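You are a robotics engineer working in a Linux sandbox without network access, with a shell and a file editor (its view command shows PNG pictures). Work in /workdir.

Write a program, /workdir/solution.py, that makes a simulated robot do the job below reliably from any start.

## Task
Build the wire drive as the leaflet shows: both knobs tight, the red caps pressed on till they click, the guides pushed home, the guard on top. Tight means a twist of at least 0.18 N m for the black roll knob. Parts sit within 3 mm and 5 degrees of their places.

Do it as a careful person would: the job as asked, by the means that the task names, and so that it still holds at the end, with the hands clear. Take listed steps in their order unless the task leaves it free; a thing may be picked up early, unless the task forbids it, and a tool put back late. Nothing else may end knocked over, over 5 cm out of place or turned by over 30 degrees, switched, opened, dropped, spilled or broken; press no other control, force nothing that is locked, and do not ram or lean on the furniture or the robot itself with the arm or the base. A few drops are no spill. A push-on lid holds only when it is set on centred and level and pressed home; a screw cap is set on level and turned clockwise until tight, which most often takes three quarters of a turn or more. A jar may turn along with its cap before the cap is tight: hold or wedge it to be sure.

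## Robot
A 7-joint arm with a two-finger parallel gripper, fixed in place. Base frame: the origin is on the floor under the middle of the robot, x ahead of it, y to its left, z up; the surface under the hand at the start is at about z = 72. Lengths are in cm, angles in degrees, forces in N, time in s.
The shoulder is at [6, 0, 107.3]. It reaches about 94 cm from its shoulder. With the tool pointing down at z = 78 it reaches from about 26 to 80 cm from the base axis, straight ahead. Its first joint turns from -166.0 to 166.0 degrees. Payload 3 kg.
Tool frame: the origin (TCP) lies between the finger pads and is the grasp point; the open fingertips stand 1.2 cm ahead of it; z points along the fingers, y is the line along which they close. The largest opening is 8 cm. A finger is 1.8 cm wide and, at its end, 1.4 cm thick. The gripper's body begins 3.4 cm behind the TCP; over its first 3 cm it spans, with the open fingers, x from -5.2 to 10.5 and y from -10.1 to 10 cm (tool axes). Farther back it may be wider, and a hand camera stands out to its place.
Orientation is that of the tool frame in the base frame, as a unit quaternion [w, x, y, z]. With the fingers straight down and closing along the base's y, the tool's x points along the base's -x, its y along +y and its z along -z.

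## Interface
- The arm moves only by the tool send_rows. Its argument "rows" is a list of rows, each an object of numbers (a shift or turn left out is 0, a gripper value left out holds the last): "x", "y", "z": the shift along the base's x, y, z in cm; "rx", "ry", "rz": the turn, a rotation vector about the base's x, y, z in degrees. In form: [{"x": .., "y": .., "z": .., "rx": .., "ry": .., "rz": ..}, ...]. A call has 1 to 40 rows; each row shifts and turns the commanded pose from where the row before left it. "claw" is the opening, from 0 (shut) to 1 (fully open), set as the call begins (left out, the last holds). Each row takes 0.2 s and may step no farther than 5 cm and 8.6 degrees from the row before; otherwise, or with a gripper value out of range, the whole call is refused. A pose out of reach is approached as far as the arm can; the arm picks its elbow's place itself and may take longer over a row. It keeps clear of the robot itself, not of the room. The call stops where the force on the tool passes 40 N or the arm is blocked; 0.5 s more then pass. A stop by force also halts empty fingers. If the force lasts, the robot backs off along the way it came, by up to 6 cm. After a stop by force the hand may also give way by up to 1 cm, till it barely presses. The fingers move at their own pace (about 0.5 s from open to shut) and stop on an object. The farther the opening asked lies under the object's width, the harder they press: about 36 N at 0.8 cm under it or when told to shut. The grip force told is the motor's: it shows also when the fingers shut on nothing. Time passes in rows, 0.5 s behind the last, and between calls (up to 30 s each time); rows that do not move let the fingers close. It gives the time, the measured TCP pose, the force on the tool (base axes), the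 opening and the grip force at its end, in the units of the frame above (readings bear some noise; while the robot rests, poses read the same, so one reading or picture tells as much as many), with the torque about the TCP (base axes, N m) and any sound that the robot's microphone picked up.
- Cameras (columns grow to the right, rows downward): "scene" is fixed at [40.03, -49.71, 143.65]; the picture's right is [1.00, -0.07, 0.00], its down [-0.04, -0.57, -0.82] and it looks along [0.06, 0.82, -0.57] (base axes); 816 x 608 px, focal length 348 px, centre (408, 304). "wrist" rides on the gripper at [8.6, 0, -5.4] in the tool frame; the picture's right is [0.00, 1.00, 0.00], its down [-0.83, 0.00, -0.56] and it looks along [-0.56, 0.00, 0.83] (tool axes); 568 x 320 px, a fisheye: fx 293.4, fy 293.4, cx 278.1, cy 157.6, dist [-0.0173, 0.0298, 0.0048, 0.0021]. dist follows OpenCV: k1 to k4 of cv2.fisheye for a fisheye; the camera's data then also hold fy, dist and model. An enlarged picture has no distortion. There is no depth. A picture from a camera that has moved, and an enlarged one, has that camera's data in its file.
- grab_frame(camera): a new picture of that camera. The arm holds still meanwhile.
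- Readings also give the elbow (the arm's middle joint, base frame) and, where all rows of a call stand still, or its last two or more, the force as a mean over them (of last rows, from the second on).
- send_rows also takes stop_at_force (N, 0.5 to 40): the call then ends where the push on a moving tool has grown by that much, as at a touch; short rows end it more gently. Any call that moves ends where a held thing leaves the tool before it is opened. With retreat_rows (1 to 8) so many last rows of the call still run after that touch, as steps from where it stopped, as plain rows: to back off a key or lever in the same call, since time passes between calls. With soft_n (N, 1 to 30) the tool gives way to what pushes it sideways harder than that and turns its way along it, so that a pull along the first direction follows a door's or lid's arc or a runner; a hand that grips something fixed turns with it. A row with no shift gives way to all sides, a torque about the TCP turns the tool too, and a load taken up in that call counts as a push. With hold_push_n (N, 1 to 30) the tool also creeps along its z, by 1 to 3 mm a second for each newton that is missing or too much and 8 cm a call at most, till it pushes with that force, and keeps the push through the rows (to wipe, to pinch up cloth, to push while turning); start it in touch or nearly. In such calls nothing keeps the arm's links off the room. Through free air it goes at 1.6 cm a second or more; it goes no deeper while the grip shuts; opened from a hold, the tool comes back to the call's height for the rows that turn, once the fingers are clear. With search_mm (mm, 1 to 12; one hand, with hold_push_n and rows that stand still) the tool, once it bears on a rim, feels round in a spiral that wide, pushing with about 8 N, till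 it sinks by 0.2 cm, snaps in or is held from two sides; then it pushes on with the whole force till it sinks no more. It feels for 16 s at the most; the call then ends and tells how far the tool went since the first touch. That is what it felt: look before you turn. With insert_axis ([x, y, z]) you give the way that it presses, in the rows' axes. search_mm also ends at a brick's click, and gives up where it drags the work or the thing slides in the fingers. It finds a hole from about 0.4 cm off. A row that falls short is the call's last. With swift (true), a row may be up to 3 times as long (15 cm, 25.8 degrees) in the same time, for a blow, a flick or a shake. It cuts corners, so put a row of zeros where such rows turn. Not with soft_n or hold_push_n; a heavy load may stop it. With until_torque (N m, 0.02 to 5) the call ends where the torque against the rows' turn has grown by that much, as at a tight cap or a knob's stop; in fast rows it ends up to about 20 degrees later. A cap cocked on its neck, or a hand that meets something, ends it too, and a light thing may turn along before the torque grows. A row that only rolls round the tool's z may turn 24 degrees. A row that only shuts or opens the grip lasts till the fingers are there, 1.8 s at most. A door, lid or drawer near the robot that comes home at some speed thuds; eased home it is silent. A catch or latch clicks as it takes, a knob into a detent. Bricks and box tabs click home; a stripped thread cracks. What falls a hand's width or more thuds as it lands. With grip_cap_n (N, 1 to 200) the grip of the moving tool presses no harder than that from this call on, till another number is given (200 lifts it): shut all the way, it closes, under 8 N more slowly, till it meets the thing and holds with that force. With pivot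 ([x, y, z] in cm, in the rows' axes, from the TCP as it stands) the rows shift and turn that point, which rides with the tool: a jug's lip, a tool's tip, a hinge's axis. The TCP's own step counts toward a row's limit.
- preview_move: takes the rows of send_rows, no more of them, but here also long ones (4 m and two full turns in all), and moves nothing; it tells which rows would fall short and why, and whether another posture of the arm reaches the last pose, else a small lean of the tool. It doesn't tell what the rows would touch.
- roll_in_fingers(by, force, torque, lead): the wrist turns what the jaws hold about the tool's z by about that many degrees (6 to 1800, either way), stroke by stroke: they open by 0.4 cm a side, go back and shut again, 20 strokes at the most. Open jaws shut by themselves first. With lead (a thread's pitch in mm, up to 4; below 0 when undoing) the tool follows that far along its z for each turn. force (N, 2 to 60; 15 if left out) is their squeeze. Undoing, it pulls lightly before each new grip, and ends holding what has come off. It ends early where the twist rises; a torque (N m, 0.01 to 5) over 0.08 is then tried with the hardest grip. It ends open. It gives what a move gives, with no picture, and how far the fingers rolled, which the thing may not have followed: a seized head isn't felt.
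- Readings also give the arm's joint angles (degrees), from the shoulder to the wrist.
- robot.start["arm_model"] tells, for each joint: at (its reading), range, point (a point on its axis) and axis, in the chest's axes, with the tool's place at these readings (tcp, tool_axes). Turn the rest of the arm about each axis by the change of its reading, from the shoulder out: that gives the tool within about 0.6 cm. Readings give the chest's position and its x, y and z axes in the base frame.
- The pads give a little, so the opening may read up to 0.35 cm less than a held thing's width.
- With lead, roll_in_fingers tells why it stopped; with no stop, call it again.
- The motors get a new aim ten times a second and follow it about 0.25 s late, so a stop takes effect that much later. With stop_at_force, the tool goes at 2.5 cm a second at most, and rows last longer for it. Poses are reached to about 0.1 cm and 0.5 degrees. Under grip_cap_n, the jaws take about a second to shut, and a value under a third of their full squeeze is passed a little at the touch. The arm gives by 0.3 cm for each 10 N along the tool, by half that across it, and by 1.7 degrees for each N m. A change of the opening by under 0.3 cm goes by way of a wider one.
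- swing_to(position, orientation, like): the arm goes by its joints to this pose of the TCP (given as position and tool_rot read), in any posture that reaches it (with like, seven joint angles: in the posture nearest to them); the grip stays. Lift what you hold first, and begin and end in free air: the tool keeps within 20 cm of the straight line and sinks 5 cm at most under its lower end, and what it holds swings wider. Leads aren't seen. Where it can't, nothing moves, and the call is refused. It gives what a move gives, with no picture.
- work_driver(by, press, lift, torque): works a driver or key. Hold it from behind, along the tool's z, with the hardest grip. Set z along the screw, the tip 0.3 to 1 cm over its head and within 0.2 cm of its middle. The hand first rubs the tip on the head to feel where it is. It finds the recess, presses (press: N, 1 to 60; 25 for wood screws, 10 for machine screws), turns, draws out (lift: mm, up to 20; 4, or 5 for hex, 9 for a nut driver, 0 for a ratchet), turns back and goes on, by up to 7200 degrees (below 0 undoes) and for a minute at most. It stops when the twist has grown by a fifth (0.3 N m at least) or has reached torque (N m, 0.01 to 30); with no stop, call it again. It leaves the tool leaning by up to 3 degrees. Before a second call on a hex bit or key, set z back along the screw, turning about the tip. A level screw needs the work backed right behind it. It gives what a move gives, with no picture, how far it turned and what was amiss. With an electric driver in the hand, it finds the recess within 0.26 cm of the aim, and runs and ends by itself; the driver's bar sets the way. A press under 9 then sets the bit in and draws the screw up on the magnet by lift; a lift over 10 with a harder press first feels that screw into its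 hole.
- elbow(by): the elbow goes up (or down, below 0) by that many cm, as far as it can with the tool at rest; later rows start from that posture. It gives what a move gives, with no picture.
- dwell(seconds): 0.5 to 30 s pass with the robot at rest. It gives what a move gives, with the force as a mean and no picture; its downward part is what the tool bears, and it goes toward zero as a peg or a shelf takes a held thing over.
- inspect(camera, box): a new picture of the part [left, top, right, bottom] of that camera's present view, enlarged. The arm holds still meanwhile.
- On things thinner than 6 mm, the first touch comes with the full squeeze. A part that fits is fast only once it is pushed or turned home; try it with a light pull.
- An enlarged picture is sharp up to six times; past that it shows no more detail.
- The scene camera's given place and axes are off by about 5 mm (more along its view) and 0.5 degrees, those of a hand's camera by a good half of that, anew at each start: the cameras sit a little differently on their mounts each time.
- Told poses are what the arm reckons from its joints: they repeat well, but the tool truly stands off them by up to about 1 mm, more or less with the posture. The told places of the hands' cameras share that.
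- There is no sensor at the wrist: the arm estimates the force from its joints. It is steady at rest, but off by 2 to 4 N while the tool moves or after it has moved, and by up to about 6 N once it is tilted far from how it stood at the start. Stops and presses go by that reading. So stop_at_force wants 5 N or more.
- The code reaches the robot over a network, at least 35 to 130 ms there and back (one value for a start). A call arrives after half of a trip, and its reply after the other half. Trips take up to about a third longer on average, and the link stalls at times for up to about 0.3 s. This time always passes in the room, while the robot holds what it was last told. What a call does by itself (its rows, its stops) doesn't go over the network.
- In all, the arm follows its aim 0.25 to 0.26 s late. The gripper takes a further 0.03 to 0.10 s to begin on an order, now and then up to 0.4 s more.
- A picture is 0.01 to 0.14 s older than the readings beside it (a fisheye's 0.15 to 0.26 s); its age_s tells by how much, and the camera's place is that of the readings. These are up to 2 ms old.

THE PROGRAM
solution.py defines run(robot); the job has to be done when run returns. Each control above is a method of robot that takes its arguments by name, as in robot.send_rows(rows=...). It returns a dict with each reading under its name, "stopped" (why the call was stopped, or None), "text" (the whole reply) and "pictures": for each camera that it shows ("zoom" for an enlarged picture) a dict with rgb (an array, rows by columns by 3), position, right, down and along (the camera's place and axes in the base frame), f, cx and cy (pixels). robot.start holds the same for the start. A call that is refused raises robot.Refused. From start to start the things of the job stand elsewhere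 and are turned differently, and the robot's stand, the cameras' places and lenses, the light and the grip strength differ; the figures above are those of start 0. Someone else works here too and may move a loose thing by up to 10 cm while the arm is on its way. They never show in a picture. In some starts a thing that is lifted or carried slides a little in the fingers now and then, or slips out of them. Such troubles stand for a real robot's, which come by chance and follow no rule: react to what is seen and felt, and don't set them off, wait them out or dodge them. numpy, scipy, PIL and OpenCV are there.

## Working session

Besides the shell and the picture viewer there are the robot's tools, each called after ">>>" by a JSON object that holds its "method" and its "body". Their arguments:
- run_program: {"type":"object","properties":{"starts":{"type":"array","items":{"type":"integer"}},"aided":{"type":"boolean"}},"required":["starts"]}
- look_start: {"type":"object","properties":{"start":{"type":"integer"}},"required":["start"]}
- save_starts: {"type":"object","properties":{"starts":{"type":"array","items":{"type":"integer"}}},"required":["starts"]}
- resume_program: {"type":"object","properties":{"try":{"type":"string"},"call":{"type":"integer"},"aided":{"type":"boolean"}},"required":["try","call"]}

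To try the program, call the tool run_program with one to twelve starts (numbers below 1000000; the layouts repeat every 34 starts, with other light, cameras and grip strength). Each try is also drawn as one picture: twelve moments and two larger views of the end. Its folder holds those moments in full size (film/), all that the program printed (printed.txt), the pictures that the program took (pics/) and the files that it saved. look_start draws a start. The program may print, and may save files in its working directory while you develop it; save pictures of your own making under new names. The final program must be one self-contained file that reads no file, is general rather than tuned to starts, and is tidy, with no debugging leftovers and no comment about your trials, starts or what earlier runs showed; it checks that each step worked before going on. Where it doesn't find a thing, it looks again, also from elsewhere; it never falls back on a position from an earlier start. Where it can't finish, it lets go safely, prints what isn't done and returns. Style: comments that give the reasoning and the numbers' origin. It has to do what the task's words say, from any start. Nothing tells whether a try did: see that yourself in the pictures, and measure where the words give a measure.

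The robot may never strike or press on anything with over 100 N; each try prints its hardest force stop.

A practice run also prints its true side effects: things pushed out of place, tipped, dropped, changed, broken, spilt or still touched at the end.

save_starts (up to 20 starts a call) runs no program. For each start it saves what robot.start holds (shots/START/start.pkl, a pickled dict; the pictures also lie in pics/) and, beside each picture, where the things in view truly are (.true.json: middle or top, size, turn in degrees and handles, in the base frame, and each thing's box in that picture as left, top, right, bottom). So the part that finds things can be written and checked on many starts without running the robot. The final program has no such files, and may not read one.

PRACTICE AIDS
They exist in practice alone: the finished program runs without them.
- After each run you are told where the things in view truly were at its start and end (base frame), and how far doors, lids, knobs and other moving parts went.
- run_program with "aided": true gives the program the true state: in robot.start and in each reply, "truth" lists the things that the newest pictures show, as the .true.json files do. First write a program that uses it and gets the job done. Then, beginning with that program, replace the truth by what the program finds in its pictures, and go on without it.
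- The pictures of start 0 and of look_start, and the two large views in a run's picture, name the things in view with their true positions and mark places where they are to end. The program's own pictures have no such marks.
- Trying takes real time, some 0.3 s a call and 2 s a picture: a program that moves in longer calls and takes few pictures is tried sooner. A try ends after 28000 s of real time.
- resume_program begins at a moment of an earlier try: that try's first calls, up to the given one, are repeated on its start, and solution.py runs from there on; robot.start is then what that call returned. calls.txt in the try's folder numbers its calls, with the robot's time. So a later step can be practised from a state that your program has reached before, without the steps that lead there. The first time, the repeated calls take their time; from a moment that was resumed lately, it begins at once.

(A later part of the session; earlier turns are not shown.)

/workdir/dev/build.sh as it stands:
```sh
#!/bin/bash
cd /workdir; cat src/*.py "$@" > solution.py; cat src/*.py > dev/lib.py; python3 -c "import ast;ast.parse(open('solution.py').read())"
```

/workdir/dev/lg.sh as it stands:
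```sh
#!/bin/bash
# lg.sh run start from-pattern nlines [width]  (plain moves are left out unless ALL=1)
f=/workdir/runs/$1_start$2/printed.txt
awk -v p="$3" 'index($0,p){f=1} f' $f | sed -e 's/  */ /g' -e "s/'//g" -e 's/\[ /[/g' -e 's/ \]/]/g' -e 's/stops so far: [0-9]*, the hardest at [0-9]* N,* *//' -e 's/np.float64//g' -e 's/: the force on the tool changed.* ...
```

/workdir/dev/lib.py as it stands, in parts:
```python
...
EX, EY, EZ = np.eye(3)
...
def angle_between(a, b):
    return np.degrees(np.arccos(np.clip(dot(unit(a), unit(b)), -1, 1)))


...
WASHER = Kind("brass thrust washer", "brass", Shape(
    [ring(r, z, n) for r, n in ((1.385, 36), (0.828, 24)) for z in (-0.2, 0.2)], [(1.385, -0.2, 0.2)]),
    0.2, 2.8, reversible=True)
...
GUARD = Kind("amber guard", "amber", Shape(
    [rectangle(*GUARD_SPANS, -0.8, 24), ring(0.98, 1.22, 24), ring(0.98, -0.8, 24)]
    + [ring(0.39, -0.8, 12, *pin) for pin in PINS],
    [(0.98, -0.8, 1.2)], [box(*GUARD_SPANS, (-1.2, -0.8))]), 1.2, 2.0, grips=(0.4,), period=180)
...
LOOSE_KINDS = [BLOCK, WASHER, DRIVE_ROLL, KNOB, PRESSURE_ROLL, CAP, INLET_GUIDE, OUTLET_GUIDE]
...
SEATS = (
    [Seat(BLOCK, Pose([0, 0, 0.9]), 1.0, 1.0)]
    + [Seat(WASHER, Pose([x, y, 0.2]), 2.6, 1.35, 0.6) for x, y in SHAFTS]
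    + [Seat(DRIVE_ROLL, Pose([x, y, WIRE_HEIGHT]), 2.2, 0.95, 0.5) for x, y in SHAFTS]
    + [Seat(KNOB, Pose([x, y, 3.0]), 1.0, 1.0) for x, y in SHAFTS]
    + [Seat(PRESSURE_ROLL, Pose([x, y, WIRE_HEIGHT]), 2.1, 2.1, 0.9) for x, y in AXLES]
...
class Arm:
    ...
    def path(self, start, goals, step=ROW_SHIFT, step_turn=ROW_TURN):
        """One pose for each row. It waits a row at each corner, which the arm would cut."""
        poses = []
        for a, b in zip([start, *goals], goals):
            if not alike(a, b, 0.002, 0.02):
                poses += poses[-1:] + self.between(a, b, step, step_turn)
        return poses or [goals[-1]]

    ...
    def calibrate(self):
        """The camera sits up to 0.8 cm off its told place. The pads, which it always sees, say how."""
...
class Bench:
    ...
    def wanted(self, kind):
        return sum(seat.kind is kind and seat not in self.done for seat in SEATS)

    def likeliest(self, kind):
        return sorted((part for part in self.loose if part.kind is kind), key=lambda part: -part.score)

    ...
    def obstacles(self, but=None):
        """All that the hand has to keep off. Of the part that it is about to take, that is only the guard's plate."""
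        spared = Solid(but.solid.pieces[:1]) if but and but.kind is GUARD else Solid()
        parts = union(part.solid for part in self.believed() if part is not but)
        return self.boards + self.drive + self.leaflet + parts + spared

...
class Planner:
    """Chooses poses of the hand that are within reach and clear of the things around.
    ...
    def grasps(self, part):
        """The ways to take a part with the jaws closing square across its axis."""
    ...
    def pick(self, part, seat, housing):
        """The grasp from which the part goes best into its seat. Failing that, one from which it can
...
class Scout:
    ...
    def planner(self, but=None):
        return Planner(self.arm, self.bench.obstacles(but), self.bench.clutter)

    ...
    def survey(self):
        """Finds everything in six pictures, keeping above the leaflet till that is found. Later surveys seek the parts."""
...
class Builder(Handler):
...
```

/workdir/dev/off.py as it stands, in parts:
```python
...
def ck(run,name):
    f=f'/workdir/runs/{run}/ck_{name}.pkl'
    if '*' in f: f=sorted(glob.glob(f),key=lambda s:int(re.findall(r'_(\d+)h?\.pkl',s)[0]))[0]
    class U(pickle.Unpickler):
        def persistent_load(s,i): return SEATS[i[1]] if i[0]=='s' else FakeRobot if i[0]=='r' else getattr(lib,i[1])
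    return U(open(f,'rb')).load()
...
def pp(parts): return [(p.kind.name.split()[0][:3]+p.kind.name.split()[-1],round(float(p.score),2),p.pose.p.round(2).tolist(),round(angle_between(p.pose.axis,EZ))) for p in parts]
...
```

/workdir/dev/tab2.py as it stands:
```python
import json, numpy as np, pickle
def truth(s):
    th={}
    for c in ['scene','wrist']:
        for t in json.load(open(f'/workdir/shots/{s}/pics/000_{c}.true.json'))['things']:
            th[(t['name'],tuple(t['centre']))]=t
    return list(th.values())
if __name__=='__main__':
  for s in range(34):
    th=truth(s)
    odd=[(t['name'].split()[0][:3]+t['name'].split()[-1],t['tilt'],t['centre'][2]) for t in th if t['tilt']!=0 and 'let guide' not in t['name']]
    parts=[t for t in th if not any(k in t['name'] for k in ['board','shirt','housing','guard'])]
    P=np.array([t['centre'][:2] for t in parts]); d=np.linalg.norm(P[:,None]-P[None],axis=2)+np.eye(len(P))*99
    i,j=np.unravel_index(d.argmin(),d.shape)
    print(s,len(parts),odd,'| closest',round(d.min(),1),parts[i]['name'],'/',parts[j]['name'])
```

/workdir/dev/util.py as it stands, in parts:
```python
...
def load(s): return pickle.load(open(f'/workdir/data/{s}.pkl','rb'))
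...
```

```bash
cd /workdir; cat > dev/xs.py <<'EOF'
def _run(robot):
    b=Builder(robot); b.arm.calibrate(); b.survey()
EOF
dev/build.sh dev/aid.py dev/xs.py
```

```text
(no output)
```

>>> {"method": "run_program", "body": {"starts": [4,5,6,7,11,13,15,16,17,19,21,22], "aided": true}}

```text
start 4: the program ran to its end; ended at 13 s after 15 calls; force stops 0; side effects: none; picture: runs/024_start4/film.png
truly, at the start (base frame, cm): wire drive housing middle [22.6, 54.6, 78.1], turned -2.0 degrees; brass thrust washer middle [-4.2, 41.5, 74.2], turned -3.0 degrees; blue drive roll middle [8.4, 65.9, 73.3], turned -85.0 degrees; black pressure roll middle [28.9, 38.8, 72.6], turned 16.0 degrees; brass thrust washer middle [4.2, 41.1, 74.2], turned -3.0 degrees; blue drive roll middle [13.2, 38.3, 72.6], turned 113.0 degrees; black pressure roll middle [53.6, 36.3, 73.5], turned -131.0 degrees; white inlet guide middle [-2.8, 61.6, 73.9], turned 87.0 degrees; brass outlet guide middle [46.3, 46.6, 73.9], turned -90.0 degrees; brass guide block middle [35.0, 58.7, 73.9], turned 44.0 degrees; amber guard middle [46.5, 57.5, 75.2], turned 0.0 degrees; black roll knob middle [0.5, 55.9, 74.6], turned 53.0 degrees; red axle cap middle [45.9, 41.9, 73.9], turned -158.0 degrees; black roll knob middle [8.5, 59.8, 74.6], turned -17.0 degrees; red axle cap middle [47.8, 35.7, 72.7], turned -128.0 degrees; roll board middle [0.6, 51.3, 73.3], turned -3.0 degrees
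truly, at the end (base frame, cm): wire drive housing middle [22.6, 54.6, 78.1], turned -2.0 degrees; brass thrust washer middle [-4.2, 41.5, 74.2], turned -3.0 degrees; blue drive roll middle [8.4, 65.9, 73.3], turned -85.0 degrees; black pressure roll middle [28.9, 38.8, 72.6], turned 16.0 degrees; brass thrust washer middle [4.2, 41.1, 74.2], turned -3.0 degrees; blue drive roll middle [13.2, 38.3, 72.6], turned 113.0 degrees; black pressure roll middle [53.6, 36.3, 73.5], turned -131.0 degrees; white inlet guide middle [-2.8, 61.6, 73.9], turned 87.0 degrees; brass outlet guide middle [46.3, 46.6, 73.9], turned -90.0 degrees; brass guide block middle [35.0, 58.7, 73.9], turned 44.0 degrees; amber guard middle [46.5, 57.5, 75.2], turned 0.0 degrees; black roll knob middle [0.5, 55.9, 74.6], turned 53.0 degrees; red axle cap middle [45.9, 41.9, 73.9], turned -158.0 degrees; black roll knob middle [8.5, 59.8, 74.6], turned -17.0 degrees; red axle cap middle [47.8, 35.7, 72.7], turned -128.0 degrees; guard board middle [46.5, 50.5, 73.1], turned 0.0 degrees
                                                                                                                                                                                                                                                                                                                                                                                                                                                                                                                                                                                                                                                                                                                                                                                                                                                                                                                                                                                                                                                                                                                                                                                                                                                                                                                                                                             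                                                                                                                                                                                                                                                                                                                                                                                                                                                                                                                                                                                                                                                                                                                                                                                                                                                                                                                                                                                                                                                                                                                                                                                                       
END 0 done; []

start 5: the program ran to its end; ended at 14 s after 16 calls; force stops 0; side effects: none; picture: runs/024_start5/film.png
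truly, at the start (base frame, cm): wire drive housing middle [21.8, 54.2, 78.1], turned -86.0 degrees; brass thrust washer middle [-4.0, 46.7, 74.2], turned -2.0 degrees; blue drive roll middle [5.5, 38.7, 72.6], turned -115.0 degrees; black pressure roll middle [25.0, 41.0, 72.6], turned -79.0 degrees; brass thrust washer middle [4.4, 46.4, 74.2], turned -2.0 degrees; blue drive roll middle [0.7, 54.2, 73.8], turned 147.0 degrees; black pressure roll middle [48.7, 40.2, 73.3], turned 52.0 degrees; white inlet guide middle [-2.8, 66.8, 73.9], turned 88.0 degrees; brass outlet guide middle [43.2, 51.7, 73.9], turned -94.0 degrees; brass guide block middle [-0.1, 49.1, 75.1], turned -164.0 degrees; amber guard middle [44.1, 62.6, 75.2], turned -4.0 degrees; black roll knob middle [11.2, 68.1, 73.4], turned 1.0 degrees; red axle cap middle [40.5, 37.4, 72.7], turned 17.0 degrees; black roll knob middle [-0.1, 73.8, 73.4], turned -60.0 degrees; red axle cap middle [34.7, 41.7, 72.7], turned 15.0 degrees; guard board middle [43.6, 55.6, 73.1], turned -4.0 degrees
truly, at the end (base frame, cm): wire drive housing middle [21.8, 54.2, 78.1], turned -86.0 degrees; brass thrust washer middle [-4.0, 46.7, 74.2], turned -2.0 degrees; blue drive roll middle [5.5, 38.7, 72.6], turned -115.0 degrees; black pressure roll middle [25.0, 41.0, 72.6], turned -79.0 degrees; brass thrust washer middle [4.4, 46.4, 74.2], turned -2.0 degrees; blue drive roll middle [0.7, 54.2, 73.8], turned 147.0 degrees; black pressure roll middle [48.7, 40.2, 73.3], turned 52.0 degrees; white inlet guide middle [-2.8, 66.8, 73.9], turned 88.0 degrees; brass outlet guide middle [43.2, 51.7, 73.9], turned -94.0 degrees; brass guide block middle [-0.1, 49.1, 75.1], turned -164.0 degrees; amber guard middle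 [44.1, 62.6, 75.2], turned -4.0 degrees; black roll knob middle [11.2, 68.1, 73.4], turned 1.0 degrees; red axle cap middle [40.5, 37.4, 72.7], turned 17.0 degrees; black roll knob middle [-0.1, 73.8, 73.4], turned -60.0 degrees; red axle cap middle [34.7, 41.7, 72.7], turned 15.0 degrees; guard board middle [43.6, 55.6, 73.1], turned -4.0 degrees
                                                                                                                                                                                                                                                                                                                                                                                                                                                                                                                                                                                                                                                                                                                                                                                                                                                                                                                                                                                                                                                                                                                                                                                                                                                                                                                                                                                                                                                                                                                                                                                                                                                                                                                                                                                                                                                                                                                                                                                                                                                                                                                                 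                                                                                                                                                                                                                                                                                                                                                                                                                                                   
END 0 done; []

start 6: the program ran to its end; ended at 13 s after 15 calls; force stops 0; side effects: none; picture: runs/024_start6/film.png
truly, at the start (base frame, cm): wire drive housing middle [22.9, 59.7, 78.1], turned 179.0 degrees; brass thrust washer middle [-3.9, 48.2, 74.2], turned -3.0 degrees; blue drive roll middle [28.4, 44.0, 72.6], turned 89.0 degrees; black pressure roll middle [45.7, 50.5, 73.8], turned -104.0 degrees; brass thrust washer middle [4.4, 47.8, 74.2], turned -3.0 degrees; blue drive roll middle [9.0, 41.8, 72.6], turned -67.0 degrees; black pressure roll middle [36.3, 43.6, 72.6], turned 150.0 degrees; white inlet guide middle [-2.5, 68.2, 73.9], turned 87.0 degrees; brass outlet guide middle [47.1, 58.0, 73.9], turned -91.0 degrees; brass guide block middle [26.0, 77.5, 73.9], turned -168.0 degrees; amber guard middle [47.4, 69.0, 75.2], turned -1.0 degrees; black roll knob middle [17.0, 45.8, 73.4], turned 101.0 degrees; red axle cap middle [35.8, 55.4, 72.7], turned -74.0 degrees; black roll knob middle [-5.9, 62.6, 74.6], turned -38.0 degrees; red axle cap middle [36.3, 59.8, 72.7], turned 132.0 degrees; roll board middle [0.8, 58.0, 73.3], turned -3.0 degrees
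truly, at the end (base frame, cm): wire drive housing middle [22.9, 59.7, 78.1], turned 179.0 degrees; brass thrust washer middle [-3.9, 48.2, 74.2], turned -3.0 degrees; blue drive roll middle [28.4, 44.0, 72.6], turned 89.0 degrees; black pressure roll middle [45.7, 50.5, 73.8], turned -104.0 degrees; brass thrust washer middle [4.4, 47.8, 74.2], turned -3.0 degrees; blue drive roll middle [9.0, 41.8, 72.6], turned -67.0 degrees; black pressure roll middle [36.3, 43.6, 72.6], turned 150.0 degrees; white inlet guide middle [-2.5, 68.2, 73.9], turned 87.0 degrees; brass outlet guide middle [47.1, 58.0, 73.9], turned -91.0 degrees; brass guide block middle [26.0, 77.5, 73.9], turned -168.0 degrees; amber guard middle [47.4, 69.0, 75.2], turned -1.0 degrees; black roll knob middle [17.0, 45.8, 73.4], turned 101.0 degrees; red axle cap middle [35.8, 55.4, 72.7], turned -74.0 degrees; black roll knob middle [-5.9, 62.6, 74.6], turned -38.0 degrees; red axle cap middle [36.3, 59.8, 72.7], turned 132.0 degrees; guard board middle [47.3, 62.0, 73.1], turned -1.0 degrees
                                                                                                                                                                                                                                                                                                                                                                                                                                                                                                                                                                                                                                                                                                                                                                                                                                                                                                                                                                                                                                                                                                                                                                                                                                                                                                                                                                       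                                                                                                                                                                                                                                                                                                                                                                                                                                                                                                                                                                                                                                                                                                                                                                                                                                                                                                                                                                                                                                                                                                                                                                                                             
END 0 done; []

start 7: the program ran to its end; ended at 13 s after 15 calls; force stops 0; side effects: none; picture: runs/024_start7/film.png
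truly, at the start (base frame, cm): wire drive housing middle [55.4, -26.2, 78.1], turned -92.0 degrees; brass thrust washer middle [40.5, 2.7, 74.2], turned -90.0 degrees; blue drive roll middle [45.5, -1.9, 73.8], turned -7.0 degrees; black pressure roll middle [40.1, -29.4, 72.6], turned 15.0 degrees; brass thrust washer middle [40.5, -5.7, 74.2], turned -90.0 degrees; blue drive roll middle [55.4, -8.1, 73.8], turned -24.0 degrees; black pressure roll middle [38.3, -53.2, 73.5], turned -1.0 degrees; white inlet guide middle [60.6, 2.3, 73.9], turned 0.0 degrees; brass outlet guide middle [48.3, -47.0, 73.9], turned -177.0 degrees; brass guide block middle [66.2, 7.3, 73.9], turned 162.0 degrees; amber guard middle [59.2, -46.6, 75.2], turned -87.0 degrees; black roll knob middle [35.7, -22.0, 73.4], turned -163.0 degrees; red axle cap middle [39.2, -48.1, 73.9], turned 90.0 degrees; black roll knob middle [46.4, -12.3, 73.4], turned 34.0 degrees; red axle cap middle [40.5, -34.5, 72.7], turned -49.0 degrees; guard board middle [52.2, -46.9, 73.1], turned -87.0 degrees
truly, at the end (base frame, cm): wire drive housing middle [55.4, -26.2, 78.1], turned -92.0 degrees; brass thrust washer middle [40.5, 2.7, 74.2], turned -90.0 degrees; blue drive roll middle [45.5, -1.9, 73.8], turned -7.0 degrees; black pressure roll middle [40.1, -29.4, 72.6], turned 15.0 degrees; brass thrust washer middle [40.5, -5.7, 74.2], turned -90.0 degrees; blue drive roll middle [55.4, -8.1, 73.8], turned -24.0 degrees; black pressure roll middle [38.3, -53.2, 73.5], turned -1.0 degrees; white inlet guide middle [60.6, 2.3, 73.9], turned 0.0 degrees; brass outlet guide middle [48.3, -47.0, 73.9], turned -177.0 degrees; brass guide block middle [66.2, 7.3, 73.9], turned 162.0 degrees; amber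 guard middle [59.2, -46.6, 75.2], turned -87.0 degrees; black roll knob middle [35.7, -22.0, 73.4], turned -163.0 degrees; red axle cap middle [39.2, -48.1, 73.9], turned 90.0 degrees; black roll knob middle [46.4, -12.3, 73.4], turned 34.0 degrees; red axle cap middle [40.5, -34.5, 72.7], turned -49.0 degrees; guard board middle [52.2, -46.9, 73.1], turned -87.0 degrees
                                                                                                                                                                                                                                                                                                                                                                                                                                                                                                                                                                                                                                                                                                                                                                                                                                                                                                                                                                                                                                                                                                                                                                                                                                                                                                                                                                                                                                                                                                                                                                                                                                                                                                                                                                                                                                                                                                                                                                                                                                                                                                         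                                                                                                                                                                                                                                                                                                                                                                                                                                                                           
END 0 done; []

start 11: the program ran to its end; ended at 14 s after 15 calls; force stops 0; side effects: none; picture: runs/024_start11/film.png
truly, at the start (base frame, cm): wire drive housing middle [23.5, 53.6, 78.1], turned -94.0 degrees; brass thrust washer middle [-2.7, 40.5, 74.2], turned 0.0 degrees; blue drive roll middle [-7.5, 34.7, 72.6], turned 149.0 degrees; black pressure roll middle [18.9, 36.8, 72.6], turned 134.0 degrees; brass thrust washer middle [5.7, 40.5, 74.2], turned 0.0 degrees; blue drive roll middle [3.4, 65.8, 73.2], turned 40.0 degrees; black pressure roll middle [28.1, 35.3, 72.6], turned 160.0 degrees; white inlet guide middle [-2.3, 60.6, 73.9], turned 90.0 degrees; brass outlet guide middle [43.7, 44.1, 73.9], turned -96.0 degrees; brass guide block middle [36.8, 66.1, 73.9], turned -20.0 degrees; amber guard middle [45.1, 54.9, 75.2], turned -6.0 degrees; black roll knob middle [-4.6, 55.0, 74.6], turned -83.0 degrees; red axle cap middle [12.6, 39.7, 72.7], turned -134.0 degrees; black roll knob middle [10.7, 68.1, 73.3], turned 179.0 degrees; red axle cap middle [42.8, 37.9, 73.9], turned 177.0 degrees; folded blue t-shirt middle [-26.8, 52.7, 74.9], turned 1.0 degrees
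truly, at the end (base frame, cm): wire drive housing middle [23.5, 53.6, 78.1], turned -94.0 degrees; brass thrust washer middle [-2.7, 40.5, 74.2], turned 0.0 degrees; blue drive roll middle [-7.5, 34.7, 72.6], turned 149.0 degrees; black pressure roll middle [18.9, 36.8, 72.6], turned 134.0 degrees; brass thrust washer middle [5.7, 40.5, 74.2], turned 0.0 degrees; blue drive roll middle [3.4, 65.8, 73.2], turned 40.0 degrees; black pressure roll middle [28.1, 35.3, 72.6], turned 160.0 degrees; white inlet guide middle [-2.3, 60.6, 73.9], turned 90.0 degrees; brass outlet guide middle [43.7, 44.1, 73.9], turned -96.0 degrees; brass guide block middle [36.8, 66.1, 73.9], turned -20.0 degrees; amber guard middle [45.1, 54.9, 75.2], turned -6.0 degrees; black roll knob middle [-4.6, 55.0, 74.6], turned -83.0 degrees; red axle cap middle [12.6, 39.7, 72.7], turned -134.0 degrees; black roll knob middle [10.7, 68.1, 73.3], turned 179.0 degrees; red axle cap middle [42.8, 37.9, 73.9], turned 177.0 degrees; guard board middle [44.3, 47.9, 73.1], turned -6.0 degrees
                                                                                                                                                                                                                                                                                                                                                                                                                                                                                                                                                                                                                                                                                                                                                                                                                                                                                                                                                                                                                                                                                                                                                                                                                                                                                                                                                                          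                                                                                                                                                                                                                                                                                                                                                                                                                                                                                                                                                                                                                                                                                                                                                                                                                                                                                                                                                                                                                                                                                                                                                                                                          
END 0 done; []

start 13: the program ran to its end; ended at 13 s after 15 calls; force stops 0; side effects: none; picture: runs/024_start13/film.png
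truly, at the start (base frame, cm): wire drive housing middle [60.6, 33.9, 78.1], turned 65.0 degrees; brass thrust washer middle [30.3, 41.2, 74.2], turned -45.0 degrees; blue drive roll middle [23.4, 38.7, 72.6], turned -150.0 degrees; black pressure roll middle [59.8, 1.8, 72.6], turned -12.0 degrees; brass thrust washer middle [36.2, 35.2, 74.2], turned -45.0 degrees; blue drive roll middle [47.7, 60.0, 72.6], turned 136.0 degrees; black pressure roll middle [65.9, 5.3, 73.8], turned 87.0 degrees; white inlet guide middle [44.7, 55.1, 73.9], turned 45.0 degrees; brass outlet guide middle [69.2, 10.0, 73.9], turned -136.0 degrees; brass guide block middle [52.6, 57.4, 73.9], turned 57.0 degrees; amber guard middle [77.3, 17.4, 75.2], turned -47.0 degrees; black roll knob middle [54.3, 49.9, 74.6], turned 71.0 degrees; red axle cap middle [58.5, 14.4, 72.7], turned 105.0 degrees; black roll knob middle [41.4, 36.3, 74.6], turned 26.0 degrees; red axle cap middle [43.8, 24.4, 72.7], turned -89.0 degrees
truly, at the end (base frame, cm): wire drive housing middle [60.6, 33.9, 78.1], turned 65.0 degrees; brass thrust washer middle [30.3, 41.2, 74.2], turned -45.0 degrees; blue drive roll middle [23.4, 38.7, 72.6], turned -150.0 degrees; black pressure roll middle [59.8, 1.8, 72.6], turned -12.0 degrees; brass thrust washer middle [36.2, 35.2, 74.2], turned -45.0 degrees; blue drive roll middle [47.7, 60.0, 72.6], turned 136.0 degrees; black pressure roll middle [65.9, 5.3, 73.8], turned 87.0 degrees; white inlet guide middle [44.7, 55.1, 73.9], turned 45.0 degrees; brass outlet guide middle [69.2, 10.0, 73.9], turned -136.0 degrees; brass guide block middle [52.6, 57.4, 73.9], turned 57.0 degrees; amber guard middle [77.3, 17.4, 75.2], turned -47.0 degrees; black roll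 knob middle [54.3, 49.9, 74.6], turned 71.0 degrees; red axle cap middle [58.5, 14.4, 72.7], turned 105.0 degrees; black roll knob middle [41.4, 36.3, 74.6], turned 26.0 degrees; red axle cap middle [43.8, 24.4, 72.7], turned -89.0 degrees; guard board middle [72.2, 12.6, 73.1], turned -47.0 degrees
                                                                                                                                                                                                                                                                                                                                                                                                                                                                                                                                                                                                                                                                                                                                                                                                                                                                                                                                                                                                                                                                                                                                                                                                                                                                                                                                                                                                                                                                                                                                                                                                                                                                                                                                                                                                                                                                                                                                                                                                                                                                                                                                                                                  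                                                                                                                                                                                                                                                                                                                                                                                                  
END 0 done; []

start 15: the program ran to its end; ended at 13 s after 15 calls; force stops 0; side effects: none; picture: runs/024_start15/film.png
truly, at the start (base frame, cm): wire drive housing middle [31.1, 64.3, 78.1], turned -86.0 degrees; brass thrust washer middle [3.0, 45.5, 74.2], turned 3.0 degrees; blue drive roll middle [0.2, 50.7, 74.0], turned -160.0 degrees; black pressure roll middle [26.4, 38.8, 72.6], turned -162.0 degrees; brass thrust washer middle [11.4, 45.9, 74.2], turned 3.0 degrees; blue drive roll middle [11.8, 71.0, 73.3], turned -153.0 degrees; black pressure roll middle [39.0, 48.0, 72.6], turned 55.0 degrees; white inlet guide middle [2.3, 65.6, 73.9], turned 93.0 degrees; brass outlet guide middle [51.4, 51.6, 73.9], turned -90.0 degrees; brass guide block middle [22.4, 52.0, 73.9], turned 164.0 degrees; amber guard middle [51.5, 62.5, 75.2], turned 0.0 degrees; black roll knob middle [4.5, 74.0, 73.4], turned 169.0 degrees; red axle cap middle [59.3, 43.7, 73.9], turned -65.0 degrees; black roll knob middle [-1.0, 70.5, 73.4], turned 63.0 degrees; red axle cap middle [38.2, 40.0, 72.7], turned 115.0 degrees; guard board middle [51.5, 55.5, 73.1], turned 0.0 degrees
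truly, at the end (base frame, cm): wire drive housing middle [31.1, 64.3, 78.1], turned -86.0 degrees; brass thrust washer middle [3.0, 45.5, 74.2], turned 3.0 degrees; blue drive roll middle [0.2, 50.7, 74.0], turned -160.0 degrees; black pressure roll middle [26.4, 38.8, 72.6], turned -162.0 degrees; brass thrust washer middle [11.4, 45.9, 74.2], turned 3.0 degrees; blue drive roll middle [11.8, 71.0, 73.3], turned -153.0 degrees; black pressure roll middle [39.0, 48.0, 72.6], turned 55.0 degrees; white inlet guide middle [2.3, 65.6, 73.9], turned 93.0 degrees; brass outlet guide middle [51.4, 51.6, 73.9], turned -90.0 degrees; brass guide block middle [22.4, 52.0, 73.9], turned 164.0 degrees; amber guard middle [51.5, 62.5, 75.2], turned 0.0 degrees; black roll knob middle [4.5, 74.0, 73.4], turned 169.0 degrees; red axle cap middle [59.3, 43.7, 73.9], turned -65.0 degrees; black roll knob middle [-1.0, 70.5, 73.4], turned 63.0 degrees; red axle cap middle [38.2, 40.0, 72.7], turned 115.0 degrees; guard board middle [51.5, 55.5, 73.1], turned 0.0 degrees
                                                                                                                                                                                                                                                                                                                                                                                                                                                                                                                                                                                                                                                                                                                                                                                                                                                                                                                                                                                                                                                                                                                                                                                                                                                                                                                                                                             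                                                                                                                                                                                                                                                                                                                                                                                                                                                                                                                                                                                                                                                                                                                                                                                                                                                                                                                                                                                                                                                                                                                                                                                                       
END 0 done; []

start 16: the program ran to its end; ended at 13 s after 15 calls; force stops 0; side effects: none; picture: runs/024_start16/film.png
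truly, at the start (base frame, cm): wire drive housing middle [50.3, 52.3, 78.1], turned 116.0 degrees; brass thrust washer middle [19.6, 58.8, 74.2], turned -45.0 degrees; blue drive roll middle [35.6, 78.6, 73.2], turned 76.0 degrees; black pressure roll middle [53.4, 33.0, 73.8], turned -51.0 degrees; brass thrust washer middle [25.6, 52.9, 74.2], turned -45.0 degrees; blue drive roll middle [16.2, 63.0, 73.4], turned 34.0 degrees; black pressure roll middle [61.4, 20.4, 73.8], turned -78.0 degrees; white inlet guide middle [34.1, 72.8, 73.9], turned 45.0 degrees; brass outlet guide middle [58.6, 28.5, 73.9], turned -135.0 degrees; brass guide block middle [24.2, 47.7, 73.9], turned 4.0 degrees; amber guard middle [66.5, 36.1, 75.2], turned -45.0 degrees; black roll knob middle [31.7, 62.9, 74.6], turned 95.0 degrees; red axle cap middle [42.1, 28.9, 72.7], turned 138.0 degrees; black roll knob middle [35.1, 41.1, 73.4], turned 8.0 degrees; red axle cap middle [45.5, 32.6, 72.7], turned 119.0 degrees; roll board middle [29.7, 62.9, 73.3], turned -45.0 degrees
truly, at the end (base frame, cm): wire drive housing middle [50.3, 52.3, 78.1], turned 116.0 degrees; brass thrust washer middle [19.6, 58.8, 74.2], turned -45.0 degrees; blue drive roll middle [35.6, 78.6, 73.2], turned 76.0 degrees; black pressure roll middle [53.4, 33.0, 73.8], turned -51.0 degrees; brass thrust washer middle [25.6, 52.9, 74.2], turned -45.0 degrees; blue drive roll middle [16.2, 63.0, 73.4], turned 34.0 degrees; black pressure roll middle [61.4, 20.4, 73.8], turned -78.0 degrees; white inlet guide middle [34.1, 72.8, 73.9], turned 45.0 degrees; brass outlet guide middle [58.6, 28.5, 73.9], turned -135.0 degrees; brass guide block middle [24.2, 47.7, 73.9], turned 4.0 degrees; amber guard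 middle [66.5, 36.1, 75.2], turned -45.0 degrees; black roll knob middle [31.7, 62.9, 74.6], turned 95.0 degrees; red axle cap middle [42.1, 28.9, 72.7], turned 138.0 degrees; black roll knob middle [35.1, 41.1, 73.4], turned 8.0 degrees; red axle cap middle [45.5, 32.6, 72.7], turned 119.0 degrees; guard board middle [61.5, 31.1, 73.1], turned -45.0 degrees
                                                                                                                                                                                                                                                                                                                                                                                                                                                                                                                                                                                                                                                                                                                                                                                                                                                                                                                                                                                                                                                                                                                                                                                                                                                                                                                                                                                                                                                                                                                                                                                                                                                                                                                                                                                                                                                                                                                                                                                                                                                                                                                       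                                                                                                                                                                                                                                                                                                                                                                                                                                                             
END 0 done; []

start 17: the program ran to its end; ended at 14 s after 15 calls; force stops 0; side effects: none; picture: runs/024_start17/film.png
truly, at the start (base frame, cm): wire drive housing middle [25.2, 52.8, 78.1], turned -93.0 degrees; brass thrust washer middle [-1.2, 42.4, 74.2], turned 4.0 degrees; blue drive roll middle [-3.1, 68.5, 72.6], turned -127.0 degrees; black pressure roll middle [19.9, 38.5, 72.6], turned -153.0 degrees; brass thrust washer middle [7.1, 43.0, 74.2], turned 4.0 degrees; blue drive roll middle [12.1, 57.8, 73.2], turned -89.0 degrees; black pressure roll middle [50.5, 34.1, 72.6], turned 62.0 degrees; white inlet guide middle [-2.4, 62.4, 73.9], turned 94.0 degrees; brass outlet guide middle [46.0, 45.8, 73.9], turned -87.0 degrees; brass guide block middle [25.2, 34.9, 73.9], turned -166.0 degrees; amber guard middle [45.6, 56.8, 75.2], turned 3.0 degrees; black roll knob middle [3.7, 53.5, 74.6], turned 46.0 degrees; red axle cap middle [34.6, 41.1, 72.7], turned 174.0 degrees; black roll knob middle [14.0, 34.7, 73.4], turned -124.0 degrees; red axle cap middle [44.5, 65.6, 72.7], turned 178.0 degrees
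truly, at the end (base frame, cm): wire drive housing middle [25.2, 52.8, 78.1], turned -93.0 degrees; brass thrust washer middle [-1.2, 42.4, 74.2], turned 4.0 degrees; blue drive roll middle [-3.1, 68.5, 72.6], turned -127.0 degrees; black pressure roll middle [19.9, 38.5, 72.6], turned -153.0 degrees; brass thrust washer middle [7.1, 43.0, 74.2], turned 4.0 degrees; blue drive roll middle [12.1, 57.8, 73.2], turned -89.0 degrees; black pressure roll middle [50.5, 34.1, 72.6], turned 62.0 degrees; white inlet guide middle [-2.4, 62.4, 73.9], turned 94.0 degrees; brass outlet guide middle [46.0, 45.8, 73.9], turned -87.0 degrees; brass guide block middle [25.2, 34.9, 73.9], turned -166.0 degrees; amber guard middle [45.6, 56.8, 75.2], turned 3.0 degrees; black roll knob middle [3.7, 53.5, 74.6], turned 46.0 degrees; red axle cap middle [34.6, 41.1, 72.7], turned 174.0 degrees; black roll knob middle [14.0, 34.7, 73.4], turned -124.0 degrees; red axle cap middle [44.5, 65.6, 72.7], turned 178.0 degrees; guard board middle [46.0, 49.8, 73.1], turned 3.0 degrees
                                                                                                                                                                                                                                                                                                                                                                                                                                                                                                                                                                                                                                                                                                                                                                                                                                                                                                                                                                                                                                                                                                                                                                                                                                                                                                                                                                          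                                                                                                                                                                                                                                                                                                                                                                                                                                                                                                                                                                                                                                                                                                                                                                                                                                                                                                                                                                                                                                                                                                                                                                                                          
END 0 done; []

start 19: the program ran to its end; ended at 14 s after 15 calls; force stops 0; side effects: none; picture: runs/024_start19/film.png
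truly, at the start (base frame, cm): wire drive housing middle [25.6, 53.1, 78.1], turned -94.0 degrees; brass thrust washer middle [-2.7, 40.5, 74.2], turned 0.0 degrees; blue drive roll middle [-4.1, 67.0, 72.6], turned 62.0 degrees; black pressure roll middle [39.3, 38.1, 74.0], turned -52.0 degrees; brass thrust washer middle [5.7, 40.5, 74.2], turned 0.0 degrees; blue drive roll middle [18.2, 37.6, 72.6], turned 101.0 degrees; black pressure roll middle [48.9, 33.8, 72.6], turned -134.0 degrees; white inlet guide middle [-2.3, 60.6, 73.9], turned 90.0 degrees; brass outlet guide middle [45.8, 46.2, 73.9], turned -93.0 degrees; brass guide block middle [12.9, 49.8, 73.9], turned -134.0 degrees; amber guard middle [46.5, 57.1, 75.2], turned -3.0 degrees; black roll knob middle [5.1, 57.9, 74.6], turned 64.0 degrees; red axle cap middle [32.5, 35.7, 72.7], turned -92.0 degrees; black roll knob middle [11.5, 42.7, 73.4], turned 61.0 degrees; red axle cap middle [47.2, 41.4, 73.9], turned -92.0 degrees; guard board middle [46.1, 50.1, 73.1], turned -3.0 degrees
truly, at the end (base frame, cm): wire drive housing middle [25.6, 53.1, 78.1], turned -94.0 degrees; brass thrust washer middle [-2.7, 40.5, 74.2], turned 0.0 degrees; blue drive roll middle [-4.1, 67.0, 72.6], turned 62.0 degrees; black pressure roll middle [39.3, 38.1, 74.0], turned -52.0 degrees; brass thrust washer middle [5.7, 40.5, 74.2], turned 0.0 degrees; blue drive roll middle [18.2, 37.6, 72.6], turned 101.0 degrees; black pressure roll middle [48.9, 33.8, 72.6], turned -134.0 degrees; white inlet guide middle [-2.3, 60.6, 73.9], turned 90.0 degrees; brass outlet guide middle [45.8, 46.2, 73.9], turned -93.0 degrees; brass guide block middle [12.9, 49.8, 73.9], turned -134.0 degrees; amber guard middle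 [46.5, 57.1, 75.2], turned -3.0 degrees; black roll knob middle [5.1, 57.9, 74.6], turned 64.0 degrees; red axle cap middle [32.5, 35.7, 72.7], turned -92.0 degrees; black roll knob middle [11.5, 42.7, 73.4], turned 61.0 degrees; red axle cap middle [47.2, 41.4, 73.9], turned -92.0 degrees; guard board middle [46.1, 50.1, 73.1], turned -3.0 degrees
                                                                                                                                                                                                                                                                                                                                                                                                                                                                                                                                                                                                                                                                                                                                                                                                                                                                                                                                                                                                                                                                                                                                                                                                                                                                                                                                                                                                                                                                                                                                                                                                                                                                                                                                                                                                                                                                                                                                                                                                                                                                                                                                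                                                                                                                                                                                                                                                                                                                                                                                                                                                    
END 0 done; []

start 21: the program ran to its end; ended at 15 s after 15 calls; force stops 0; side effects: none; picture: runs/024_start21/film.png
truly, at the start (base frame, cm): wire drive housing middle [54.8, 20.9, 78.1], turned -45.0 degrees; brass thrust washer middle [26.7, 30.6, 74.2], turned -45.0 degrees; blue drive roll middle [49.6, 45.5, 72.6], turned -28.0 degrees; black pressure roll middle [42.6, 8.9, 72.6], turned 40.0 degrees; brass thrust washer middle [32.7, 24.6, 74.2], turned -45.0 degrees; blue drive roll middle [54.2, 39.6, 72.6], turned 123.0 degrees; black pressure roll middle [62.7, -9.2, 73.5], turned 167.0 degrees; white inlet guide middle [41.2, 44.5, 73.9], turned 45.0 degrees; brass outlet guide middle [67.2, 1.2, 73.9], turned -138.0 degrees; brass guide block middle [32.4, 41.3, 75.1], turned 151.0 degrees; amber guard middle [75.5, 8.3, 75.2], turned -48.0 degrees; black roll knob middle [24.8, 22.6, 73.4], turned 13.0 degrees; red axle cap middle [61.7, 12.2, 72.7], turned 172.0 degrees; black roll knob middle [46.0, 32.4, 74.6], turned 109.0 degrees; red axle cap middle [52.3, -2.4, 72.7], turned 123.0 degrees; guard board middle [70.3, 3.7, 73.1], turned -48.0 degrees
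truly, at the end (base frame, cm): wire drive housing middle [54.8, 20.9, 78.1], turned -45.0 degrees; brass thrust washer middle [26.7, 30.6, 74.2], turned -45.0 degrees; blue drive roll middle [49.6, 45.5, 72.6], turned -28.0 degrees; black pressure roll middle [42.6, 8.9, 72.6], turned 40.0 degrees; brass thrust washer middle [32.7, 24.6, 74.2], turned -45.0 degrees; blue drive roll middle [54.2, 39.6, 72.6], turned 123.0 degrees; black pressure roll middle [62.7, -9.2, 73.5], turned 167.0 degrees; white inlet guide middle [41.2, 44.5, 73.9], turned 45.0 degrees; brass outlet guide middle [67.2, 1.2, 73.9], turned -138.0 degrees; brass guide block middle [32.4, 41.3, 75.1], turned 151.0 degrees; amber guard middle [75.5, 8.3, 75.2], turned -48.0 degrees; black roll knob middle [24.8, 22.6, 73.4], turned 13.0 degrees; red axle cap middle [61.7, 12.2, 72.7], turned 172.0 degrees; black roll knob middle [46.0, 32.4, 74.6], turned 109.0 degrees; red axle cap middle [52.3, -2.4, 72.7], turned 123.0 degrees; guard board middle [70.3, 3.7, 73.1], turned -48.0 degrees
                                                                                                                                                                                                                                                                                                                                                                                                                                                                                                                                                                                                                                                                                                                                                                                                                                                                                                                                                                                                                                                                                                                                                                                                                                                                                                                                                                       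                                                                                                                                                                                                                                                                                                                                                                                                                                                                                                                                                                                                                                                                                                                                                                                                                                                                                                                                                                                                                                                                                                                                                                                                             
END 0 done; []

start 22: the program ran to its end; ended at 14 s after 16 calls; force stops 0; side effects: none; picture: runs/024_start22/film.png
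truly, at the start (base frame, cm): wire drive housing middle [69.1, 34.7, 78.1], turned -44.0 degrees; brass thrust washer middle [40.9, 44.7, 74.2], turned -45.0 degrees; blue drive roll middle [67.9, 52.2, 73.3], turned -164.0 degrees; black pressure roll middle [76.7, 12.1, 74.0], turned -19.0 degrees; brass thrust washer middle [46.8, 38.8, 74.2], turned -45.0 degrees; blue drive roll middle [58.7, 62.9, 72.6], turned 83.0 degrees; black pressure roll middle [55.4, 20.7, 72.6], turned 126.0 degrees; white inlet guide middle [55.3, 58.6, 73.9], turned 45.0 degrees; brass outlet guide middle [81.8, 14.9, 73.9], turned -135.0 degrees; brass guide block middle [52.3, 62.1, 75.1], turned -46.0 degrees; amber guard middle [89.6, 22.5, 75.2], turned -45.0 degrees; black roll knob middle [55.1, 35.8, 73.3], turned -133.0 degrees; red axle cap middle [65.8, 20.4, 72.7], turned 51.0 degrees; black roll knob middle [50.2, 31.5, 73.4], turned -56.0 degrees; red axle cap middle [72.9, 22.3, 72.7], turned 114.0 degrees; roll board middle [50.9, 48.8, 73.3], turned -45.0 degrees
truly, at the end (base frame, cm): wire drive housing middle [69.1, 34.7, 78.1], turned -44.0 degrees; brass thrust washer middle [40.9, 44.7, 74.2], turned -45.0 degrees; blue drive roll middle [67.9, 52.2, 73.3], turned -164.0 degrees; black pressure roll middle [76.7, 12.1, 74.0], turned -19.0 degrees; brass thrust washer middle [46.8, 38.8, 74.2], turned -45.0 degrees; blue drive roll middle [58.7, 62.9, 72.6], turned 83.0 degrees; black pressure roll middle [55.4, 20.7, 72.6], turned 126.0 degrees; white inlet guide middle [55.3, 58.6, 73.9], turned 45.0 degrees; brass outlet guide middle [81.8, 14.9, 73.9], turned -135.0 degrees; brass guide block middle [52.3, 62.1, 75.1], turned -46.0 degrees; amber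 guard middle [89.6, 22.5, 75.2], turned -45.0 degrees; black roll knob middle [55.1, 35.8, 73.3], turned -133.0 degrees; red axle cap middle [65.8, 20.4, 72.7], turned 51.0 degrees; black roll knob middle [50.2, 31.5, 73.4], turned -56.0 degrees; red axle cap middle [72.9, 22.3, 72.7], turned 114.0 degrees; guard board middle [84.6, 17.6, 73.1], turned -45.0 degrees
                                                                                                                                                                                                                                                                                                                                                                                                                                                                                                                                                                                                                                                                                                                                                                                                                                                                                                                                                                                                                                                                                                                                                                                                                                                                                                                                                                                                                                                                                                                                                                                                                                                                                                                                                                                                                                                                                                                                                                                                                                                                                                              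                                                                                                                                                                                                                                                                                                                                                                                                                                                                      
END 0 done; []
```

```bash
cd /workdir; export OMP_NUM_THREADS=1 OPENBLAS_NUM_THREADS=1
cat > dev/sv.py <<'EOF'
import sys,json,os; sys.path.insert(0,'/workdir/dev')
from off import *
for d in sorted([d for a in sys.argv[1:] for d in glob.glob(f'/workdir/runs/{a}*')],key=lambda s:int(s.split('start')[1])%34):
    run=os.path.basename(d); n=int(run.split('start')[1])%34
    if not os.path.exists(d+'/ck_survey1.pkl'): continue
    b=ck(run,'survey1'); bench=b.bench
    T=json.load(open(glob.glob(f'/workdir/shots/{n}/pics/*scene*.true.json')[0])); T=T if isinstance(T,list) else T.get('things',T)
    bad=[]; real=[]
    for kind in LOOSE_KINDS+[GUARD]:
        ts=[np.array(t['middle']) for t in T if t['name']==kind.name]; ls=bench.likeliest(kind)
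        for t in ts:
            m=[i for i,p in enumerate(ls) if np.linalg.norm(p.pose.p-t)<1.3]
            if not m: bad.append(f'MISS {kind.name}')
            else:
                real.append(ls[m[0]])
                if m[0]>=bench.wanted(kind): bad.append(f'{kind.name} rank {m[0]} {ls[m[0]].score:.2f}')
    bench.loose=real; out=[]
    for seat in SEATS:
        best=(np.inf,None)
        for part in bench.likeliest(seat.kind):
            for ease in (0,1.5,3,5):
                apart=np.linalg.norm((bench.clutter-part.pose.p)[:,:2],axis=1)
                c=Planner(b.arm,bench.obstacles(part),(bench.clutter-EZ*ease)[apart>ease]).pick(part,seat,bench.housing).cost
                if np.isfinite(c): break
            best=(c,part,ease)
            if np.isfinite(c): break
        if best[1] is None: out.append('--')
        else:
            out.append(f'{best[0]:.0f}'+('e' if best[2] else '')); bench.loose.remove(best[1])
        bench.done.append(seat)
    print(n,' '.join(f'{o:>4}' for o in out),bad,flush=True)
EOF
dev/build.sh; echo "   blk  wsh  wsh  blu  blu  knb  knb  prs  prs  cap  cap  gin gout  grd"; (python3 dev/sv.py 024 > /tmp/o1 2>&1 & python3 dev/sv.py 023 021 > /tmp/o2 2>&1; wait); cat /tmp/o1 /tmp/o2 | sort -n
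```

```text
   blk  wsh  wsh  blu  blu  knb  knb  prs  prs  cap  cap  gin gout  grd
                 ~^^^^^^^^^^
                 ~^^^^^^^^^^
    ts=[np.array(t['middle']) for t in T if t['name']==kind.name]; ls=bench.likeliest(kind)
    ts=[np.array(t['middle']) for t in T if t['name']==kind.name]; ls=bench.likeliest(kind)
  File "/workdir/dev/sv.py", line 10, in <module>
  File "/workdir/dev/sv.py", line 10, in <module>
KeyError: 'middle'
KeyError: 'middle'
Traceback (most recent call last):
Traceback (most recent call last):
```

```bash
cd /workdir; export OMP_NUM_THREADS=1 OPENBLAS_NUM_THREADS=1; grep -n "true.json" -A4 dev/tb.py | cut -c1-250 | head -12; python3 -c "
import json,glob
T=json.load(open(glob.glob('/workdir/shots/4/pics/*scene*.true.json')[0])); print(str(T)[:500])"
```

```text
{'time_s': 0.0, 'things': [{'name': 'wire drive housing', 'centre': [22.6, 54.6, 78.1], 'size': [17.0, 17.8, 12.2], 'yaw': -2.0, 'tilt': 0, 'foot_top_z': [72.0, 84.2], 'box': [392, 305, 487, 407]}, {'name': 'brass thrust washer', 'centre': [-4.2, 41.5, 74.2], 'size': [2.8, 2.8, 0.4], 'yaw': -3.0, 'tilt': 0, 'foot_top_z': [74.0, 74.4], 'box': [493, 261, 505, 271]}, {'name': 'blue drive roll', 'centre': [8.4, 65.9, 73.3], 'size': [4.0, 3.9, 1.2], 'yaw': -85.0, 'tilt': 21, 'foot_top_z': [71.9, 74.6
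```

```bash
cd /workdir; export OMP_NUM_THREADS=1 OPENBLAS_NUM_THREADS=1; sed -i "s/t\['middle'\]/t['centre']/" dev/sv.py; echo "   blk  wsh  wsh  blu  blu  knb  knb  prs  prs  cap  cap  gin gout  grd"; (python3 dev/sv.py 024 > /tmp/o1 2>&1 & python3 dev/sv.py 023 021 > /tmp/o2 2>&1; wait); cat /tmp/o1 /tmp/o2 | sort -n
```

```text
   blk  wsh  wsh  blu  blu  knb  knb  prs  prs  cap  cap  gin gout  grd
0    0    3   62    3   32    0    0    5    5    1    1    2    3    0 []
1    0    3    3    4    2    1   32   10    7    2    1    4    3    0 []
2    0    3    3    5    2    0   61    5    8   68    1    2    3    0 []
3    0    3   62    3    8    0   61    5    7    1    1    2    3    0 []
4    1    3    3    2    4    0    0    5    7   41    1    2    3    0 []
5    0    3    3    3    2    0    0    5    7    1    1    2    2    0 []
6    1    3   62    2    3    0    0    5    7    2    2    3    3    1 []
7    0    3    3    3    4    0    0    5    7    1    1    2    3    0 []
8    0    3    3    4    2    0    0    5    7    1  156    2    3    0 []
9    0    3    3    3   39   31    0    5    8    1    2    4    9    2 []
10    0    3    3    2    3    0  157    5   33   67    1    2    3    0 []
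11    0    3   62    6    4   61    0    5    6    1    2    2    5    0 []
12  129    3    3    2    1    0    0    6    8    2    1    2    3    0 []
13    0    2    3    2    3    0    0    4    7    1    1    5    2    0 []
14    1    3    3    3   33   61    0    5    8    4    1    2    3    0 []
15    3    3    2    3    7    0    0    5    6    2    1    4    5    1 []
16    0    3    3    8   34    0    0    4    6   67    1    5    2    0 []
17    1    3    2    2   33    0    0    6    7   68    1    2    6    0 []
18    0    3    3    2    3    1    0    5    7    1    1    2    3    0 []
19    5    3    3    4    3    0    0    5    6    1    1    2    6    0 []
20    0    3    3    2    4    0    0    5    6    1    5    2    3    0 []
21    0    3    3    3    3   31    1    4    6    1    4    2    3    0 []
22    0    3    3    7   13    0   64    5    6    3    2    2    3    2 []
23   36    3    3    2   34    0    0    5    7   67    2    2    3    1 []
```

```bash
cd /workdir; export OMP_NUM_THREADS=1 OPENBLAS_NUM_THREADS=1; dev/lg.sh 023 105 '=== 1 ' 34 170; cat > /tmp/a.py <<'EOF'
import sys; sys.path.insert(0,'/workdir/dev')
from off import *
for run in ('024_start6','024_start11','023_start105'):
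    b=ck(run,'survey1')
    for part in b.bench.likeliest(WASHER)[:2]:
        pl=b.planner(part); g=sorted(pl.grasps(part)); print(run,pp([part]),round(angle_between(part.pose.axis,EZ),1),len(g),[(round(float(x.cost),1),x.hold.pose.p.round(2).tolist()) for x in g[:2]])
EOF
python3 /tmp/a.py
```

```text
[69.1] === 1 brass thrust washer 
[71.5] found #13 0.3s [(brawasher, 0.82, [-3.43, 40.83, 74.19], 0)]
[71.5] plan 2.88 [-3.428 40.828 75.324] yaw -210 lean 0 [-0.001 -0.001 1.13] askew 0 1.3s
[80.7] hold #15 a=0.86 open 2.67 [-0.026 -0.001 1.078] axis [-0.004 0.003 -1.] spin -30.0
[80.7] grip 30.0
[80.7] seating 1.64 yaw 163 drop 0.5
[83.0] hold #16 a=0.87 open 2.67 [-0.049 -0.004 1.103] axis [-0.007 0.004 -1.] spin -30.0
[83.0] housing #16 True a=0.83 [18.503 54.618 78.167] [0.1 -0.1 -24.]
[85.5] hold #17 a=0.91 open 2.67 [-0.047 -0.004 1.098] axis [-0.004 0.005 -1.] spin -30.0
[85.5] housing #17 True a=0.65 [18.466 54.54 78.167] [0.1 -0.1 -24.1]
[89.8] proud 1.52 F [-1. -0.2 -0.1]
[91.4] n=6 {stop_at_force: 8} -> [14.65 54.07 80.71] err [0.023 0.016 0.741] F [-0.3 -0.5 0.] op 2.67 | [stopped in row 5
[91.4] hold #18 a=0.83 open 2.67 [-0.04 0.011 1.084] axis [-0.001 0.005 -1.] spin -30.0
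[91.4] proud 1.27 F [-0.3 -0.5 0.]
[93.0] proud 1.56 F [-1.7 0. -0.8]
[94.8] n=6 {stop_at_force: 8} -> [14.57 54.11 80.42] err [0.054 -0.005 0.483] F [-1.6 0.2 1.6] op 2.69 | [stopped in row 6
[94.8] hold #19 a=0.30 open 2.69 [-0.04 0.011 1.084] axis [-0.001 0.005 -1.] spin -30.0
[94.8] proud 0.98 F [-1.6 0.2 1.6]
[99.5] proud 1.67 F [-2.4 3. 1.5]
[101.5] n=6 {stop_at_force: 8} -> [14.71 53.96 80.32] err [-0.018 0.035 0.461] F [-1.5 -1.2 1.6] op 2.69 | [stopped in row 6
[101.5] hold #20 a=0.36 open 2.69 [-0.04 0.011 1.084] axis [-0.001 0.005 -1.] spin -30.0
[101.5] proud 0.88 F [-1.5 -1.2 1.6]
[106.2] proud 1.5 F [6.3 -6.3 -1.6]
[107.7] n=5 {stop_at_force: 8} -> [14.26 54.22 80.63] err [-0.069 0.029 0.66] F [-0.2 -0.9 0.5] op 2.67 | [stopped in row 5
[107.7] hold #21 a=0.62 open 2.67 [-0.256 0.02 1.151] axis [-0.192 0.01 -0.981] spin -30.4
[107.7] proud 1.12 F [-0.2 -0.9 0.5]
[108.6] SETBACK it has tipped in the fingers
[108.6] === 1 brass thrust washer (held)
[113.2] seating 1.97 yaw -172 drop 0.6
[114.8] hold #22 a=0.90 open 2.67 [-0.153 0.008 1.084] axis [-0.187 0.016 -0.982] spin -30.4
[114.8] housing #22 True a=0.80 [18.5 54.539 78.165] [0.2 -0. -24.]
[117.2] hold #23 a=0.89 open 2.67 [-0.047 0.004 1.005] axis [-0.202 0.023 -0.979] spin -30.5
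[117.2] housing #23 True a=0.55 [18.454 54.566 78.165] [0.2 -0. -23.9]
[118.7] proud 1.51 F [-0.9 -0.1 -1.2]
024_start6 [('brawasher', 0.91, [-3.95, 48.18, 74.2], 0)] 0.0 425 [(0.0, [0.0, 0.0, 0.38]), (0.1, [-0.0, 0.0, 0.53])]
024_start6 [('brawasher', 0.85, [4.41, 47.86, 73.67], 10)] 10.5 0 []
024_start11 [('brawasher', 0.86, [5.69, 40.54, 74.2], 0)] 0.0 178 [(0.4, [0.0, 0.0, 0.38]), (0.4, [0.0, -0.0, 0.53])]
024_start11 [('brawasher', 0.85, [-2.66, 40.52, 73.71], 12)] 12.3 0 []
023_start105 [('brawasher', 0.91, [-3.3, 40.88, 74.2], 0)] 0.0 1586 [(0.1, [0.0, 0.0, 0.38]), (0.1, [0.0, 0.0, 0.38])]
023_start105 [('brawasher', 0.85, [-11.79, 40.89, 73.72], 13)] 12.9 0 []
```

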